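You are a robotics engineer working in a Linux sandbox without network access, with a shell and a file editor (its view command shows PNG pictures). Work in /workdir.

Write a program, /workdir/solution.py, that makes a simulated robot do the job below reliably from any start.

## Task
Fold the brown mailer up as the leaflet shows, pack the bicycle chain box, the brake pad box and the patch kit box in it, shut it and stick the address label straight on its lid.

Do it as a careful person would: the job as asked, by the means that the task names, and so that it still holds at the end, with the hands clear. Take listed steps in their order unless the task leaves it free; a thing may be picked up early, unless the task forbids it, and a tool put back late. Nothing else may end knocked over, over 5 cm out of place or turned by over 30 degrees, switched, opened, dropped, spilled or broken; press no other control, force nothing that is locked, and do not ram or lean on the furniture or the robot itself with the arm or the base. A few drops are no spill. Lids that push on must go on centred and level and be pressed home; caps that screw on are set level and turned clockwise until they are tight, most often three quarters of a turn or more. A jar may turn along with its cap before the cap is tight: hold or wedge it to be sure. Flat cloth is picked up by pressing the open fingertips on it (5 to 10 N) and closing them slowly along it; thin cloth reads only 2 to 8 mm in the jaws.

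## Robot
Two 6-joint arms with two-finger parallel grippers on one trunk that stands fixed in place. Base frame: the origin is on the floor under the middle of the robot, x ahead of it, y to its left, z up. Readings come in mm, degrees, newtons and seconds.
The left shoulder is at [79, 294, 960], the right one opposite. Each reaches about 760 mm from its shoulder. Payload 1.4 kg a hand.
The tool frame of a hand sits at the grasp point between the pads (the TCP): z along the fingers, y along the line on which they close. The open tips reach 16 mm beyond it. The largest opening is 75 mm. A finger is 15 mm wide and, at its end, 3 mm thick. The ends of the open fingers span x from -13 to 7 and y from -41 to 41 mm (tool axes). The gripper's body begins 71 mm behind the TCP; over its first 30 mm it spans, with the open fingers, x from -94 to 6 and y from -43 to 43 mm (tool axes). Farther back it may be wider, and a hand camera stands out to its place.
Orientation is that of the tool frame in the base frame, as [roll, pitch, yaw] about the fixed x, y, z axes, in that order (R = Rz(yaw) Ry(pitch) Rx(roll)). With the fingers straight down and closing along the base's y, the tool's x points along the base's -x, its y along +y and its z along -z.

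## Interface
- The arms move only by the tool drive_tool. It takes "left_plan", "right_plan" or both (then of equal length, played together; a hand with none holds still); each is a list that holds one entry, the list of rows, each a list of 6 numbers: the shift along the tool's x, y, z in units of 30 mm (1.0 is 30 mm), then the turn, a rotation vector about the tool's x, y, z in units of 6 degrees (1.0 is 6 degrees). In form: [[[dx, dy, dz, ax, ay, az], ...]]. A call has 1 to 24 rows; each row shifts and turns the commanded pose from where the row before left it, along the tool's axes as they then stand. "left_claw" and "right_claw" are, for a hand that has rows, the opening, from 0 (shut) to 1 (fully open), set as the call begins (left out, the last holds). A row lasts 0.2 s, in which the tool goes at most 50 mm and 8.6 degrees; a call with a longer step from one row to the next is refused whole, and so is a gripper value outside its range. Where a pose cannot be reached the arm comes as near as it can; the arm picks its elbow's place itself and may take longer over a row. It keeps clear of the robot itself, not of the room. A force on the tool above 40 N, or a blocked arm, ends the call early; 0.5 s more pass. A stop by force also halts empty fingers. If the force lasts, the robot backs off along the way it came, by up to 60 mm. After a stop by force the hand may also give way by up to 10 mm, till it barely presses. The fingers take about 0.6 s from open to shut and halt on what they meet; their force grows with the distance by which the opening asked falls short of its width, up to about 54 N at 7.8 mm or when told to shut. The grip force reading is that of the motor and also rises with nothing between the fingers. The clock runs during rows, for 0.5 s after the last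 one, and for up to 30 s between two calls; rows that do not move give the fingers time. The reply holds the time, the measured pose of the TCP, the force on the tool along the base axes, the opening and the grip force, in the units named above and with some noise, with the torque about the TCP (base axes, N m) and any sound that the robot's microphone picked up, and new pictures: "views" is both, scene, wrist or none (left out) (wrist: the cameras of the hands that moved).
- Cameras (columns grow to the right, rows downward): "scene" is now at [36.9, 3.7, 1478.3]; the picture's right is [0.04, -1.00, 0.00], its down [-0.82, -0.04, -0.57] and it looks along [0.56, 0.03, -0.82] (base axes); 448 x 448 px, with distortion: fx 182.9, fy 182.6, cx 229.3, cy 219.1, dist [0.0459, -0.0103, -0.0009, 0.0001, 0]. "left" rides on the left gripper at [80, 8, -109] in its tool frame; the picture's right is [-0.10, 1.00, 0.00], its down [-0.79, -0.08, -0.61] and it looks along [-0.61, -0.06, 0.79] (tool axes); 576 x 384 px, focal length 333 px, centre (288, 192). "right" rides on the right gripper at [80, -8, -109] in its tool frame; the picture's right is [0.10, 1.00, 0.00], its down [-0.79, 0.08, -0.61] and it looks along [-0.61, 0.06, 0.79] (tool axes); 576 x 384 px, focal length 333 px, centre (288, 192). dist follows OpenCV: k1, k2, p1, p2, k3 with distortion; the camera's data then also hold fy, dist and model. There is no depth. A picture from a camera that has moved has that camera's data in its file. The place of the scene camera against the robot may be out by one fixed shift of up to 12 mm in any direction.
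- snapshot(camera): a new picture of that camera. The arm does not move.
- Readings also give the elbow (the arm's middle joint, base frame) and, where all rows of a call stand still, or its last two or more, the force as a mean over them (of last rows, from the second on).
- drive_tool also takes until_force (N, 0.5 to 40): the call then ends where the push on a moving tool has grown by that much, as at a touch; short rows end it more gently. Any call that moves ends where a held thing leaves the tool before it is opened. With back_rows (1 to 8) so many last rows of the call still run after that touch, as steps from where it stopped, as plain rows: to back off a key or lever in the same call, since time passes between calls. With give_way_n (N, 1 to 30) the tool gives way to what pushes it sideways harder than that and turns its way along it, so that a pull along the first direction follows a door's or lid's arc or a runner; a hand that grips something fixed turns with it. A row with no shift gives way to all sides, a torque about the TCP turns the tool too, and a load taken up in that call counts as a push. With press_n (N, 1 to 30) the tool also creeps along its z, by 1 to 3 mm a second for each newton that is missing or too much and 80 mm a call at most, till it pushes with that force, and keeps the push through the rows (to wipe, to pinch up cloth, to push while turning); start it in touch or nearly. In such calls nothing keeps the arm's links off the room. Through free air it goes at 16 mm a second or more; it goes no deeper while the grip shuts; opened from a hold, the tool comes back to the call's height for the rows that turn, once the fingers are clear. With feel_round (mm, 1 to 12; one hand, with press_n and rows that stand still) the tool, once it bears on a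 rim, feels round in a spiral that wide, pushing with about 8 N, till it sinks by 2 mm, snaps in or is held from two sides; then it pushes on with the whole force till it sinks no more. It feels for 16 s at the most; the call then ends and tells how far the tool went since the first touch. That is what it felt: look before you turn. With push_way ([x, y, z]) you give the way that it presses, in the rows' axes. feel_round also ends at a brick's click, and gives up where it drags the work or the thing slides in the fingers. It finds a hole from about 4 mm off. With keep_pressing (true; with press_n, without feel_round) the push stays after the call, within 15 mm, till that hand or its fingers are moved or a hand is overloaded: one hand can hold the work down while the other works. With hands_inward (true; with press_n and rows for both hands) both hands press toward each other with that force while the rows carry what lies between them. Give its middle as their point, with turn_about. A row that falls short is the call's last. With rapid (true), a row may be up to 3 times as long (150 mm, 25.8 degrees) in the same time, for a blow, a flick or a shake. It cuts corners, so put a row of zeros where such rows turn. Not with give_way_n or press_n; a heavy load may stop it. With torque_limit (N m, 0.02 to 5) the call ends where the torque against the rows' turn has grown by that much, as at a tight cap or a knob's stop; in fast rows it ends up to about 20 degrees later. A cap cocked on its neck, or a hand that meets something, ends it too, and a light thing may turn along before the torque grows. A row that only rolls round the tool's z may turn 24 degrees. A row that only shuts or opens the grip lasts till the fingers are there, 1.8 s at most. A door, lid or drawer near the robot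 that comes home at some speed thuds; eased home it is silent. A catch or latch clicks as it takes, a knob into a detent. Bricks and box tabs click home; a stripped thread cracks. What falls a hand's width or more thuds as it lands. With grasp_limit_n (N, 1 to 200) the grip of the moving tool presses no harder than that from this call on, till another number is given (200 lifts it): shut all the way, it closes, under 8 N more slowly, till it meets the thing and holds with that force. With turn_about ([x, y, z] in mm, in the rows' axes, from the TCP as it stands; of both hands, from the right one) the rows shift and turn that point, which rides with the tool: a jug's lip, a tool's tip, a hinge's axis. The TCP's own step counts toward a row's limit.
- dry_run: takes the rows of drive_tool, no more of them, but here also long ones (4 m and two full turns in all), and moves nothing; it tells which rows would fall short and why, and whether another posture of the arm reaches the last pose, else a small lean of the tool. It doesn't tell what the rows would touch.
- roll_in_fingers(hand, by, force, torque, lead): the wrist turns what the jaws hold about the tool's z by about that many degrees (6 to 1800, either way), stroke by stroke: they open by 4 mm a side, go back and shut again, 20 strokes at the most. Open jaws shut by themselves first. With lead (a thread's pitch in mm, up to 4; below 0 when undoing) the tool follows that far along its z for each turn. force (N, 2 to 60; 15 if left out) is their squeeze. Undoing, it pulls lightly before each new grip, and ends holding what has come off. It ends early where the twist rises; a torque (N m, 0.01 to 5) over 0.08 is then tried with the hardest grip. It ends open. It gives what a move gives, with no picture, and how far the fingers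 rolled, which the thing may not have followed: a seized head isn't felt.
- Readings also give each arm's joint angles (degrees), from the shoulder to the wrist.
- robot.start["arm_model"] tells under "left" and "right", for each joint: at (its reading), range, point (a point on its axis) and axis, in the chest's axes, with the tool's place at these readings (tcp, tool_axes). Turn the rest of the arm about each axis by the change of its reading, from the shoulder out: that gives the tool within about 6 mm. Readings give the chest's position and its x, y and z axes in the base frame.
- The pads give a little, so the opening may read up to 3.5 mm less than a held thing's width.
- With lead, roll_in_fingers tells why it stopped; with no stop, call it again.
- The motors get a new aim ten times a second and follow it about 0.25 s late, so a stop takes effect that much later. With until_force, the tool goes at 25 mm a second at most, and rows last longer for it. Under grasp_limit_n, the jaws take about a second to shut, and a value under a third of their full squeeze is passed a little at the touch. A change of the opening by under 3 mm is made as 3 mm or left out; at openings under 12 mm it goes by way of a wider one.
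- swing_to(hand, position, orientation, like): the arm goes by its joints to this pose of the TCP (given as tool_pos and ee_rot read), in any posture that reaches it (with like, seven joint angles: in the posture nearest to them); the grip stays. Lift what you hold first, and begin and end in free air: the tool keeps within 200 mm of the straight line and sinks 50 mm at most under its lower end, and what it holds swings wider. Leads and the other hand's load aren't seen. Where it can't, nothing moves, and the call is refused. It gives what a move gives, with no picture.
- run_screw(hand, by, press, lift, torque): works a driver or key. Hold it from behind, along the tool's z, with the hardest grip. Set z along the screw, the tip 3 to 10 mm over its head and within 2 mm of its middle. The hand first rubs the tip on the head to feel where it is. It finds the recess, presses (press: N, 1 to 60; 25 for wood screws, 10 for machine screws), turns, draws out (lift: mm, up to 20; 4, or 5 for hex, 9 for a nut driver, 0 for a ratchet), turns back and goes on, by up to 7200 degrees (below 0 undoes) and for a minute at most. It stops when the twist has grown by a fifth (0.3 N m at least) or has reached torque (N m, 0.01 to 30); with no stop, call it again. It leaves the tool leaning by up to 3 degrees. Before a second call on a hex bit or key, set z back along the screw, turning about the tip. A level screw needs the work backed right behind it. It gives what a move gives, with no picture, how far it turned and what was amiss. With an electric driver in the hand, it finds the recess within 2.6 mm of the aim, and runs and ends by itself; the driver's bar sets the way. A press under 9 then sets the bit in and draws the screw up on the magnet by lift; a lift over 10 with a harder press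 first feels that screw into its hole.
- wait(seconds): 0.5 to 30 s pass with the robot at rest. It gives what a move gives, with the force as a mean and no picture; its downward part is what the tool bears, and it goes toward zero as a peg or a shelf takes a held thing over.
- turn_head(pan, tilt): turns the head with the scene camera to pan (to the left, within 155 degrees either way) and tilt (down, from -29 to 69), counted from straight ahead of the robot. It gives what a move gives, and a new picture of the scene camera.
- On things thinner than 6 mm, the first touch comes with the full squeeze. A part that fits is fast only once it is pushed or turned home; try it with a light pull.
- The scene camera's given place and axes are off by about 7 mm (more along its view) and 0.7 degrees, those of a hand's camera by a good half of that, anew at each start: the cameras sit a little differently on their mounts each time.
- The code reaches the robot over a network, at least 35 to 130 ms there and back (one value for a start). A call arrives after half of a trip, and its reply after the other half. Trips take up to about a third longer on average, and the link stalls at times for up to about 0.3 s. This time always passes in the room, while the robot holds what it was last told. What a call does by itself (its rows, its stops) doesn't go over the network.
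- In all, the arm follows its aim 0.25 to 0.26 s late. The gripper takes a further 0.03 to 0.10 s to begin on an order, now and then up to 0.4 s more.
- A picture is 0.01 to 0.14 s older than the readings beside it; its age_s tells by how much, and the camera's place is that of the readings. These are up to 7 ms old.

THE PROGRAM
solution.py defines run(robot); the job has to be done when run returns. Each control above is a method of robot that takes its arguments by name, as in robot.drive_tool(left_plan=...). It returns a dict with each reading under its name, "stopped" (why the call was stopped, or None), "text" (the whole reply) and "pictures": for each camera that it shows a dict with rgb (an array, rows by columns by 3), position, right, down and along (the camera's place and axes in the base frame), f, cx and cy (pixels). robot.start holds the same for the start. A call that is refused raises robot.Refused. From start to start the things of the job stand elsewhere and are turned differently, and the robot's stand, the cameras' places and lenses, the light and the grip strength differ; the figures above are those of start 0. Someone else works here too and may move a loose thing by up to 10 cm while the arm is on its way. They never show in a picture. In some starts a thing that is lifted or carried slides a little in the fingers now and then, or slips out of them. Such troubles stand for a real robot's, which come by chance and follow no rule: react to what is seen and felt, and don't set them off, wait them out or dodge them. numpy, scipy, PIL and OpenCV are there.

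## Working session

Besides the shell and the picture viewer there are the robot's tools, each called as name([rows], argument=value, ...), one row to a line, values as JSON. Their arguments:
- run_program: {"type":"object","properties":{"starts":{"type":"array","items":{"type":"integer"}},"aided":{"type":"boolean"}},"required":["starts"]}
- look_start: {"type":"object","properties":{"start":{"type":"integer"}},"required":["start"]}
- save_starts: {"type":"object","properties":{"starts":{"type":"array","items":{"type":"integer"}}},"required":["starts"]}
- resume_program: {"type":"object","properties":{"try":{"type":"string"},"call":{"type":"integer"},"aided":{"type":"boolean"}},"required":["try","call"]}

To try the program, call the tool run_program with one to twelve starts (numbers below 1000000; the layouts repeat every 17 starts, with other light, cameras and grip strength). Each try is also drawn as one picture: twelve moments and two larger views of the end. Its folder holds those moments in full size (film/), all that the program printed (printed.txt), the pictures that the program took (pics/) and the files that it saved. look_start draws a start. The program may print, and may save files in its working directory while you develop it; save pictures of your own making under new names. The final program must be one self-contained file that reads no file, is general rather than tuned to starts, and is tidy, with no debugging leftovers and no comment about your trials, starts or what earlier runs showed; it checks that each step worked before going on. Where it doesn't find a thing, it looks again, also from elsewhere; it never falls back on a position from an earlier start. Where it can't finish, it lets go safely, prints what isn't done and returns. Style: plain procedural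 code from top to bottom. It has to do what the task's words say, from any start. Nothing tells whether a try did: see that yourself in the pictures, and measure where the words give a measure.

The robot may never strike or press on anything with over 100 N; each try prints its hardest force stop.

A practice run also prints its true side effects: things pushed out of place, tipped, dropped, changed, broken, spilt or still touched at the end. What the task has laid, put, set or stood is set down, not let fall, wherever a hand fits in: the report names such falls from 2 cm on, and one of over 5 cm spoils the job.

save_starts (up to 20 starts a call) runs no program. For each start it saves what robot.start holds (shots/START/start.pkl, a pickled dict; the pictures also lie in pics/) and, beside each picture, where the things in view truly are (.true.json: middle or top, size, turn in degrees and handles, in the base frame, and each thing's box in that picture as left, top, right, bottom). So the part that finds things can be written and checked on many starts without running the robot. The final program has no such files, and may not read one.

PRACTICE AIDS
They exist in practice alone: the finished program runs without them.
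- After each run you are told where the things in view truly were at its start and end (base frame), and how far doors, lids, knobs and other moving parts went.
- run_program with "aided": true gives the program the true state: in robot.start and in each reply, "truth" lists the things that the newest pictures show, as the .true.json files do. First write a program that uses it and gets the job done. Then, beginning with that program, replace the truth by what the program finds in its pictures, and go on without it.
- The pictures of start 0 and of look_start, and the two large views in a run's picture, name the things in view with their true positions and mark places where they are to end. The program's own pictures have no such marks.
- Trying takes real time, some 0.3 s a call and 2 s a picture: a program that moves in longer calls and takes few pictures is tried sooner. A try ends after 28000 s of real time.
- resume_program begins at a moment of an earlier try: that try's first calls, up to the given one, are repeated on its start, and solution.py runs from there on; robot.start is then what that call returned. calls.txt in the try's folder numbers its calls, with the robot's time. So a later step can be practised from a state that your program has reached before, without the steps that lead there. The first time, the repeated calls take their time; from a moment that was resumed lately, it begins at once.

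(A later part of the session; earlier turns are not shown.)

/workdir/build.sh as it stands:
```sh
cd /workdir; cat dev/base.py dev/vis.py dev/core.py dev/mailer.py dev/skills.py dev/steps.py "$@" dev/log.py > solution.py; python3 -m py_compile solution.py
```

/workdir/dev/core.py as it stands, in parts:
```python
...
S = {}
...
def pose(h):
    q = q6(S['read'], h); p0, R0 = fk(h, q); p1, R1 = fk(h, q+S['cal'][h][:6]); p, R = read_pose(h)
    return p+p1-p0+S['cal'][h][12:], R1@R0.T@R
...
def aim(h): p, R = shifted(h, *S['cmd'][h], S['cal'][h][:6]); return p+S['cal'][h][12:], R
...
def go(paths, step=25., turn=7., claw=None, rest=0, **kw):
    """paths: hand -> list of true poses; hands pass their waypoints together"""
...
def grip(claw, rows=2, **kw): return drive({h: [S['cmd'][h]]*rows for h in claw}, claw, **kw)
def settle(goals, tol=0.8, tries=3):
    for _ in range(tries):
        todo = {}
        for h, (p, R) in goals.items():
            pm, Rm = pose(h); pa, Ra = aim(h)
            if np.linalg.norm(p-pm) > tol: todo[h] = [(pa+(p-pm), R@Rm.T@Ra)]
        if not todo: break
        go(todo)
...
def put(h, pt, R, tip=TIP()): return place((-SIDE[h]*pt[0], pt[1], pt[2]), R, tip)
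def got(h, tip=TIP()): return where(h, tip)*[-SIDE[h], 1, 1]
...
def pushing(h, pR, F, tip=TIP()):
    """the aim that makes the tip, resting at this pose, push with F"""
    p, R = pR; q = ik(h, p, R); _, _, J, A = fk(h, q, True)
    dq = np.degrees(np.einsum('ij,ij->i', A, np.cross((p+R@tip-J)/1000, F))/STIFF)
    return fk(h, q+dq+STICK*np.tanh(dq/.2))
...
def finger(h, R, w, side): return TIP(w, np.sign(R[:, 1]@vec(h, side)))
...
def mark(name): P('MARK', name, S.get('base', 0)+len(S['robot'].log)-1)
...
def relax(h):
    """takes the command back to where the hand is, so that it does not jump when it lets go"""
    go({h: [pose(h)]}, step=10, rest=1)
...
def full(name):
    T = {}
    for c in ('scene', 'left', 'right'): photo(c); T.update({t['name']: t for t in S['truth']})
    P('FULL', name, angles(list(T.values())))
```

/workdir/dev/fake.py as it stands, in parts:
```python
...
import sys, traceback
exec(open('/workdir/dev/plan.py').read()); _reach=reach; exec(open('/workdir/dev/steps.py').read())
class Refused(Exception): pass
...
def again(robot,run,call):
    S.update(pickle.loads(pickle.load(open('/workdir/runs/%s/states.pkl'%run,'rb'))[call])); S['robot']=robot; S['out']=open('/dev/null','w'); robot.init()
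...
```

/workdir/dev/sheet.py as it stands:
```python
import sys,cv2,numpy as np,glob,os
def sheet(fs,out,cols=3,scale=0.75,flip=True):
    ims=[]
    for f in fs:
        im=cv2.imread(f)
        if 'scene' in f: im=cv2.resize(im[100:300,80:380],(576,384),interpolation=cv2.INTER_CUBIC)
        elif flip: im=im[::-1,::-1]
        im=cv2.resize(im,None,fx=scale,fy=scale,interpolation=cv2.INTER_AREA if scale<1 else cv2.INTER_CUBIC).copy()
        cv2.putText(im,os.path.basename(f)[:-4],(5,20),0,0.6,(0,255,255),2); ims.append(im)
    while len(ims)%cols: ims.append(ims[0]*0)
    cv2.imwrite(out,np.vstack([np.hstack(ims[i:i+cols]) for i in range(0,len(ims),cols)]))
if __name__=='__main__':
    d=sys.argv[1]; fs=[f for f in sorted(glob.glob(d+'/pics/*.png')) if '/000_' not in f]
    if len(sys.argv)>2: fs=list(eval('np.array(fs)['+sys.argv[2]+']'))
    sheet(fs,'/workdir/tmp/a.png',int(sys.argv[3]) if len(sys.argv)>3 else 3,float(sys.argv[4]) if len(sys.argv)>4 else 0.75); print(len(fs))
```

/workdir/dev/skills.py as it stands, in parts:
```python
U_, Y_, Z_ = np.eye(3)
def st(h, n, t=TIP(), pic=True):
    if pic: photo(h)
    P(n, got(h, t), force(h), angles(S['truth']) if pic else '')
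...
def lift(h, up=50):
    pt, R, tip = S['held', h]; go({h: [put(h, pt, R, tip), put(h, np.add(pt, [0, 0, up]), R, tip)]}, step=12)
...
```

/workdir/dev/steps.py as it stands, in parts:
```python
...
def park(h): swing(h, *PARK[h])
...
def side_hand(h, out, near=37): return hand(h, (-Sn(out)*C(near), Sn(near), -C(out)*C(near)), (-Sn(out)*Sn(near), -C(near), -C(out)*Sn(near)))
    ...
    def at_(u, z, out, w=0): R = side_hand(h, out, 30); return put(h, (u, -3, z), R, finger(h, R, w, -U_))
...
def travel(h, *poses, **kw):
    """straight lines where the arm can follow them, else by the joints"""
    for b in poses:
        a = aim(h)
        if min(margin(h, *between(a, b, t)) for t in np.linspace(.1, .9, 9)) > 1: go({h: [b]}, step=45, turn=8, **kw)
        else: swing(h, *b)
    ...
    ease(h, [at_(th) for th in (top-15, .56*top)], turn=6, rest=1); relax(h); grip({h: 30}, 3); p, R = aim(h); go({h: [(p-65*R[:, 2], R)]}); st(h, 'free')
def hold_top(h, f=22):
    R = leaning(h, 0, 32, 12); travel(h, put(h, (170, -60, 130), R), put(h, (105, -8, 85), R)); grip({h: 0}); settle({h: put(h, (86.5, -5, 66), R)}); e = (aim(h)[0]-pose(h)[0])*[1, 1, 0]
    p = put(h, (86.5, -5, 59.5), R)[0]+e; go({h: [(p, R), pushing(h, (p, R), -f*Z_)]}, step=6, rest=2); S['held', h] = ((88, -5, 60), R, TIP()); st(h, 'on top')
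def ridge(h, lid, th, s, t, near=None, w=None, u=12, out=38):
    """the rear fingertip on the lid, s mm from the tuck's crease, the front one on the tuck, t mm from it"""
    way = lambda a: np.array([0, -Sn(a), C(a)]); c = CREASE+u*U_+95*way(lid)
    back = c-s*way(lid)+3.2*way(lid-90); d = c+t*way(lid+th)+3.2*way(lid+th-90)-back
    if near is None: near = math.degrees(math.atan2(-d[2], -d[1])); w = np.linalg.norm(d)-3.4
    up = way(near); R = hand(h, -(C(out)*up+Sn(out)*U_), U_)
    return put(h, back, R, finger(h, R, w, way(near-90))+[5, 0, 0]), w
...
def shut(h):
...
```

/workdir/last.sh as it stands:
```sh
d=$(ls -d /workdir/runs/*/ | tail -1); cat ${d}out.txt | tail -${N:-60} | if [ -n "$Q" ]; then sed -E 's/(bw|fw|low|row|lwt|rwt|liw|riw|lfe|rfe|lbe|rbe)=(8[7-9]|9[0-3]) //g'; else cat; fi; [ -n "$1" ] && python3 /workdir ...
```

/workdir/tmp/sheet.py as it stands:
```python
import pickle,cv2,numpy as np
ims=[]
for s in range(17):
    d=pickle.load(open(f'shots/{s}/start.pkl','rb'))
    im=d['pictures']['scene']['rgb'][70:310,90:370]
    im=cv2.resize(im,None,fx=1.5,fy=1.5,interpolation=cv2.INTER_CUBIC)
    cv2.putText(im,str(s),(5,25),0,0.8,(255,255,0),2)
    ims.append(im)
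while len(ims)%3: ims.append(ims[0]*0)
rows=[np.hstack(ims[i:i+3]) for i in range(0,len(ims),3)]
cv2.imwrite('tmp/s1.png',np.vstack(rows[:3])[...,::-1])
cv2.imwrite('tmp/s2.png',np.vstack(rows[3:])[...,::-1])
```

resume_program(try="066_start12", call=682, aided=true)

```text
start 12: the program ran to its end; ended at 904 s after 89 calls; force stops 0; side effects: none; picture: runs/067_start12/film.png
truly, at the start (base frame, mm): brown mailer middle [404.0, 88.0, 751.0], turned -74.0 degrees; bicycle chain box middle [394.0, 456.0, 760.0], turned -21.0 degrees; brown mailer inside top [408.0, 89.0, 753.0], turned -74.0 degrees; brake pad box middle [646.0, 288.0, 759.0], turned -110.0 degrees; patch kit box middle [405.0, -228.0, 760.0], turned 27.0 degrees; address label middle [615.0, -127.0, 826.0], turned -114.0 degrees; brown mailer left wall top middle [363.0, 229.0, 751.0], turned to -0.0 degrees (shut 90.0, open 0.0); brown mailer left inner wall middle [355.0, 258.0, 751.0], turned to -0.0 degrees (shut 90.0, open 0.0); brown mailer left outer wall middle [372.0, 199.0, 751.0], turned to -0.0 degrees (shut 90.0, open 0.0); brown mailer left front ear middle [302.0, 169.0, 751.0], turned to -0.0 degrees (shut 90.0, open 0.0); brown mailer right front ear middle [361.0, -35.0, 751.0], turned to -0.0 degrees (shut 90.0, open 0.0); brown mailer left back ear middle [447.0, 211.0, 751.0], turned to 0.0 degrees (shut 90.0, open 0.0); brown mailer front wall middle [331.0, 67.0, 751.0], turned to 0.0 degrees (shut 90.0, open 0.0); brown mailer right outer wall middle [436.0, -24.0, 751.0], turned to -0.0 degrees (shut 90.0, open 0.0); brown mailer right wall top middle [445.0, -53.0, 751.0], turned to -0.0 degrees (shut 90.0, open 0.0); brown mailer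 right inner wall middle [453.0, -82.0, 751.0], turned to -0.0 degrees (shut 90.0, open 0.0)
truly, at the end (base frame, mm): brown mailer middle [353.0, 76.0, 751.0], turned -80.0 degrees; bicycle chain box middle [377.0, 69.0, 763.0], turned -80.0 degrees; brown mailer inside top [357.0, 77.0, 753.0], turned -80.0 degrees; brake pad box middle [646.0, 288.0, 759.0], turned -110.0 degrees; patch kit box middle [405.0, -228.0, 760.0], turned 27.0 degrees; address label middle [615.0, -127.0, 825.0], turned -114.0 degrees; brown mailer left lid wing middle [354.0, 154.0, 845.0], turned to 92.2 degrees (shut 90.0, open 0.0); brown mailer left wall top middle [338.0, 160.0, 806.0], turned to 91.8 degrees (shut 90.0, open 0.0); brown mailer left outer wall middle [338.0, 163.0, 779.0], turned to 89.5 degrees (shut 90.0, open 0.0); brown mailer left inner wall middle [339.0, 156.0, 780.0], turned to 87.5 degrees (shut 90.0, open 0.0); brown mailer tuck flap middle [348.0, 75.0, 902.0], turned to 57.0 degrees (shut 90.0, open 0.0); brown mailer lid middle [386.0, 82.0, 851.0], turned to 18.2 degrees (shut 90.0, open 0.0); brown mailer front wall middle [304.0, 68.0, 779.0], turned to 89.6 degrees (shut 90.0, open 0.0); brown mailer back wall middle [401.0, 84.0, 779.0], turned to 90.5 degrees (shut 90.0, open 0.0); brown mailer right lid wing middle [380.0, 4.0, 845.0], turned to 92.8 degrees (shut 90.0, open 0.0); brown mailer right wall top middle [367.0, -8.0, 806.0], turned to 90.2 degrees (shut 90.0, open 0.0)
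truly, parts that move: brown mailer left wall top turns from 90 (shut) to 0 (open) degrees: -0 at the start, -0 to 93.1 on the way, 91.8 at the end; brown mailer left inner wall turns from 90 (shut) to 0 (open) degrees: -0 at the start, -0 to 90 on the way, 87.5 at the end; brown mailer left outer wall turns from 90 (shut) to 0 (open) degrees: -0 at the start, -0 to 90 on the way, 89.5 at the end; brown mailer left front ear turns from 90 (shut) to 0 (open) degrees: -0 at the start, -0 to -0 on the way, -0 at the end; brown mailer right front ear turns from 90 (shut) to 0 (open) degrees: -0 at the start, -0 to 89.4 on the way, 89.4 at the end; brown mailer left back ear turns from 90 (shut) to 0 (open) degrees: 0 at the start, 0 to 0 on the way, 0 at the end; brown mailer front wall turns from 90 (shut) to 0 (open) degrees: 0 at the start, 0 to 89.6 on the way, 89.6 at the end; brown mailer right outer wall turns from 90 (shut) to 0 (open) degrees: -0 at the start, -0 to 89.5 on the way, 89.5 at the end
```

```bash
cd /workdir; Q=1 N=70 sh last.sh '1:21' 5 0.45
```

```text
on top [143.9 -52.9  -2.7] [ 0.  -0.8 -8.5] rlw=93 tf=47 B[407  82 751] -93 t0
MARK held 690
behind [ 11.9  63.5 136.7] [-0.   1.2  0.4] llw=92 rlw=93 tf=47 B[407  82 751] -93 t0
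shut 2 0 [ 11.8  49.  140.1] [-0.1 -2.3  1. ] llw=92 rlw=93 tf=47 B[407  82 751] -93 t0
shut 12 0 [ 12.3  35.9 139.6] [-0.6  4.1  0.6] l=4 llw=92 rlw=93 tf=47 B[401  82 751] -90 t0
shut 22 0 [ 11.1  18.3 138.1] [0.4 2.8 0.7] llw=92 rlw=93 tf=46 B[382  78 751] -78 t0
shut 32 0 [ 12.1   1.  129.9] [ 0.2  0.6 -0.4] llw=92 rlw=93 tf=46 B[366  74 751] -68 t0
shut 34 0 [ 11.8   3.2 126.9] [ 0.2  0.9 -0.6] l=-5 llw=92 rlw=93 tf=45 B[348  78 753] -91 t1
shut 38 64 [ 12.6  -1.1 125.7] [ 0.3 -1.3 -0.5] llw=92 rlw=93 tf=44 B[341  79 751] -91 t0
shut 43 80 [ 12.5  -3.8 118.7] [-1.1  0.1 -1.7] llw=92 rlw=93 tf=60 B[341  79 751] -91 t0
shut 48 95 [ 12.4  -0.6 116.1] [-2.8  0.4 -6.3] llw=92 rlw=93 tf=79 B[341  78 751] -91 t0
shut 53 107 [ 11.9   8.3 117.1] [ -4.1   1.6 -11.9] llw=92 rlw=93 tf=89 B[342  77 753] -91 t2
shut 57 114 [ 11.8  16.1 118.3] [ -2.2   0.2 -12.5] llw=92 rlw=93 tf=95 B[342  77 755] -91 t4
shut 62 113 [ 12.   18.7 117.6] [ -2.9   0.1 -13.5] llw=92 rlw=93 tf=97 B[342  77 755] -91 t5
shut 67 108 [ 12.4  21.1 116. ] [ -2.8   0.1 -14.9] llw=92 rlw=93 tf=98 B[343  76 757] -91 t6
shut 72 0 [ 12.8 -10.9  82.1] [ 2.4 -3.6 -5.7] l=18 llw=92 tf=84 B[355  64 751] -94 t0
shut 80 0 [ 11.7 -12.4  80.9] [ -2.7   0.1 -13.3] l=20 llw=92 tf=85 B[355  64 751] -94 t0
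shut 88 0 [ 8.4 -5.1 81.8] [ -3.8   3.4 -14. ] l=29 llw=92 tf=85 B[357  62 756] -94 t5
MARK down 758
home [14.2 -1.3 75.6] [ -0.8   1.8 -17.8] l=36 llw=92 tf=85 B[358  62 760] -94 t10
eased [10.1 -7.5 81.7] [ 0.2 -0.6 -1. ] l=23 llw=92 tf=84 B[357  62 751] -94 t0
off [ 13.9 -24.2 126.4] [-0.9  0.   1.6] l=18 llw=92 rlw=93 tf=57 B[347  62 751] -89 t0
FULL shut l=18 llw=92 rlw=93 tf=57 B[353  76 751] -80 t0
MARK shut 771
20
```

View /workdir/tmp/a.png

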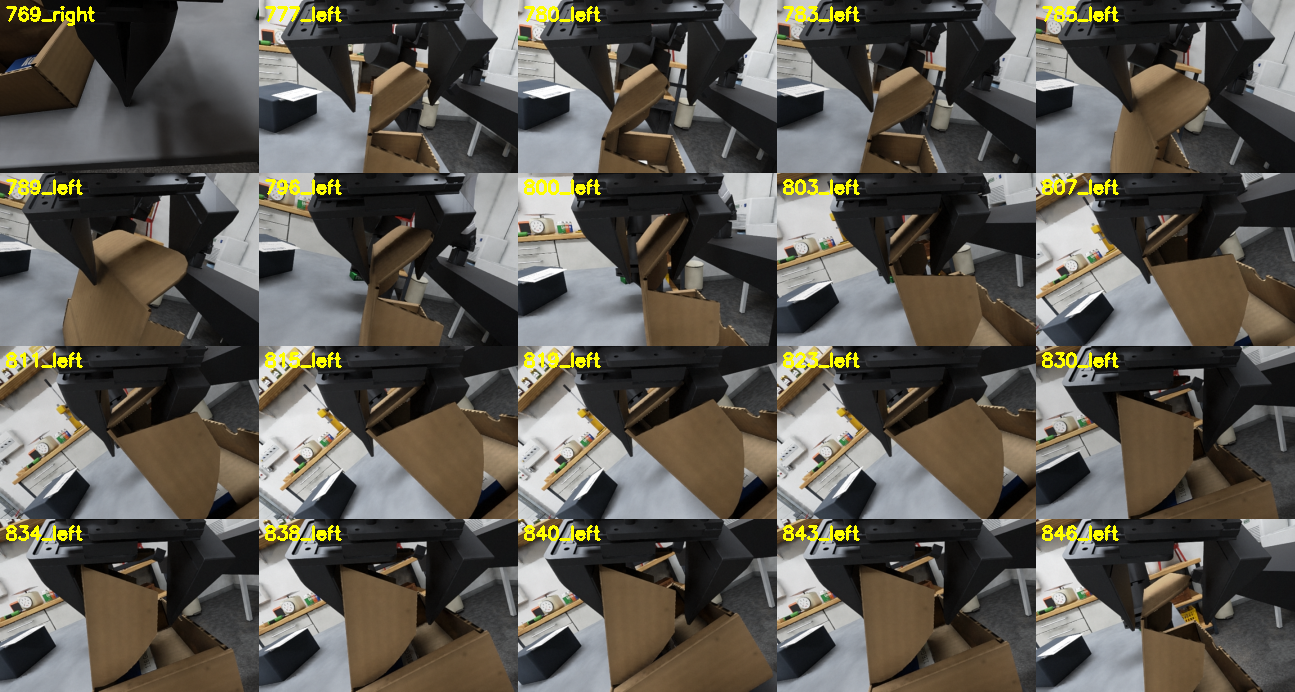

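```bash
cd /workdir; python3 - <<'E'
s=open('dev/steps.py').read()
a=s.index("def hold_top(h, f=22):"); b=s.index("def ridge(")
s=s[:a]+'''def hold_top(h, f=22):
    """from pinching the side wall to pressing on its top"""
    relax(h); u = got(h)[0]; st(h, 'wall'); grip({h: 24}, 3); p, R = aim(h); go({h: [(p-42*R[:, 2], R)]})
    R = side_hand(h, 24, 20); tip = finger(h, R, 2.6, U_)+[6, 0, 0]; at_ = lambda z: put(h, (u, -8, z), R, tip)
    go({h: [at_(72), at_(64)]}, claw={h: 0}, rest=1); settle({h: at_(63)}); st(h, 'over', tip); p = at_(58)[0]+(aim(h)[0]-pose(h)[0])*[1, 1, 0]
    go({h: [pushing(h, (p, R), -3*Z_, tip)]}, step=3, rest=2); st(h, 'touch', tip)
    go({h: [pushing(h, pose(h), -f*Z_, tip)]}, step=6, rest=2); S['held', h] = ((u+2, -8, 60), R, tip); st(h, 'on top', tip)
'''+s[b:]
open('dev/steps.py','w').write(s)
E
cat > dev/e41.py <<'E'
def main(robot):
    again(robot,'066_start12',644); p,R=aim('right'); travel('right',(p+[0,-40,40],R))
    hold_top('left'); mark('held')
    if got('left')[2]<54: return
    shut('right'); park('right'); lift('left'); park('left'); full('shut'); mark('shut')
E
python3 dev/fake.py dev/e41.py; sh build.sh dev/e41.py
```

```text
calls 9
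```

```bash
cd /workdir && ls && wc dev/*.py | tail -60
```

```text
__pycache__
build.sh
dev
last.sh
pics
runs
shots
solution.py
start0
tmp
   48   340  2889 dev/base.py
  225  1768 13537 dev/core.py
   29    75  1773 dev/e1.py
   19    68  1166 dev/e10.py
   32    77  2069 dev/e11.py
   33   113  2170 dev/e12.py
   20    56  1053 dev/e13.py
   21    70  1341 dev/e14.py
   16    52  1120 dev/e15.py
   19    58   972 dev/e16.py
   19    67  1384 dev/e17.py
    7    28   454 dev/e18.py
   18    73  1479 dev/e19.py
   22    56  1123 dev/e2.py
   17    74  1286 dev/e20.py
   21    81  1769 dev/e21.py
    8    33   812 dev/e22.py
    8    18   332 dev/e23.py
    5     9   162 dev/e24.py
    6    15   311 dev/e25.py
    5    12   210 dev/e26.py
    3     6   105 dev/e27.py
    8    29   501 dev/e28.py
   14    43   772 dev/e29.py
   19    68  1324 dev/e3.py
    6    16   283 dev/e30.py
    8    17   274 dev/e31.py
    9    56   525 dev/e32.py
   11    42   530 dev/e33.py
   12    46   599 dev/e34.py
   11    41   510 dev/e35.py
    6    50   459 dev/e36.py
    8    34   480 dev/e37.py
    3     6    95 dev/e38.py
    5    23   378 dev/e39.py
   35   107  1967 dev/e4.py
    3    13   212 dev/e40.py
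    5    16   261 dev/e41.py
   27    86  1642 dev/e5.py
   15    35  1073 dev/e6.py
   30    88  1746 dev/e7.py
   38   100  2338 dev/e8.py
   28    61  1718 dev/e9.py
   51   180  2794 dev/fake.py
   18    50   831 dev/kin.py
   22   112   965 dev/log.py
   23   248  1926 dev/mailer.py
   98   445  5813 dev/plan.py
   15    61   944 dev/sheet.py
   63   583  4151 dev/skills.py
  256  2889 19988 dev/steps.py
   79   622  5600 dev/vis.py
 1527  9316 98216 total
```

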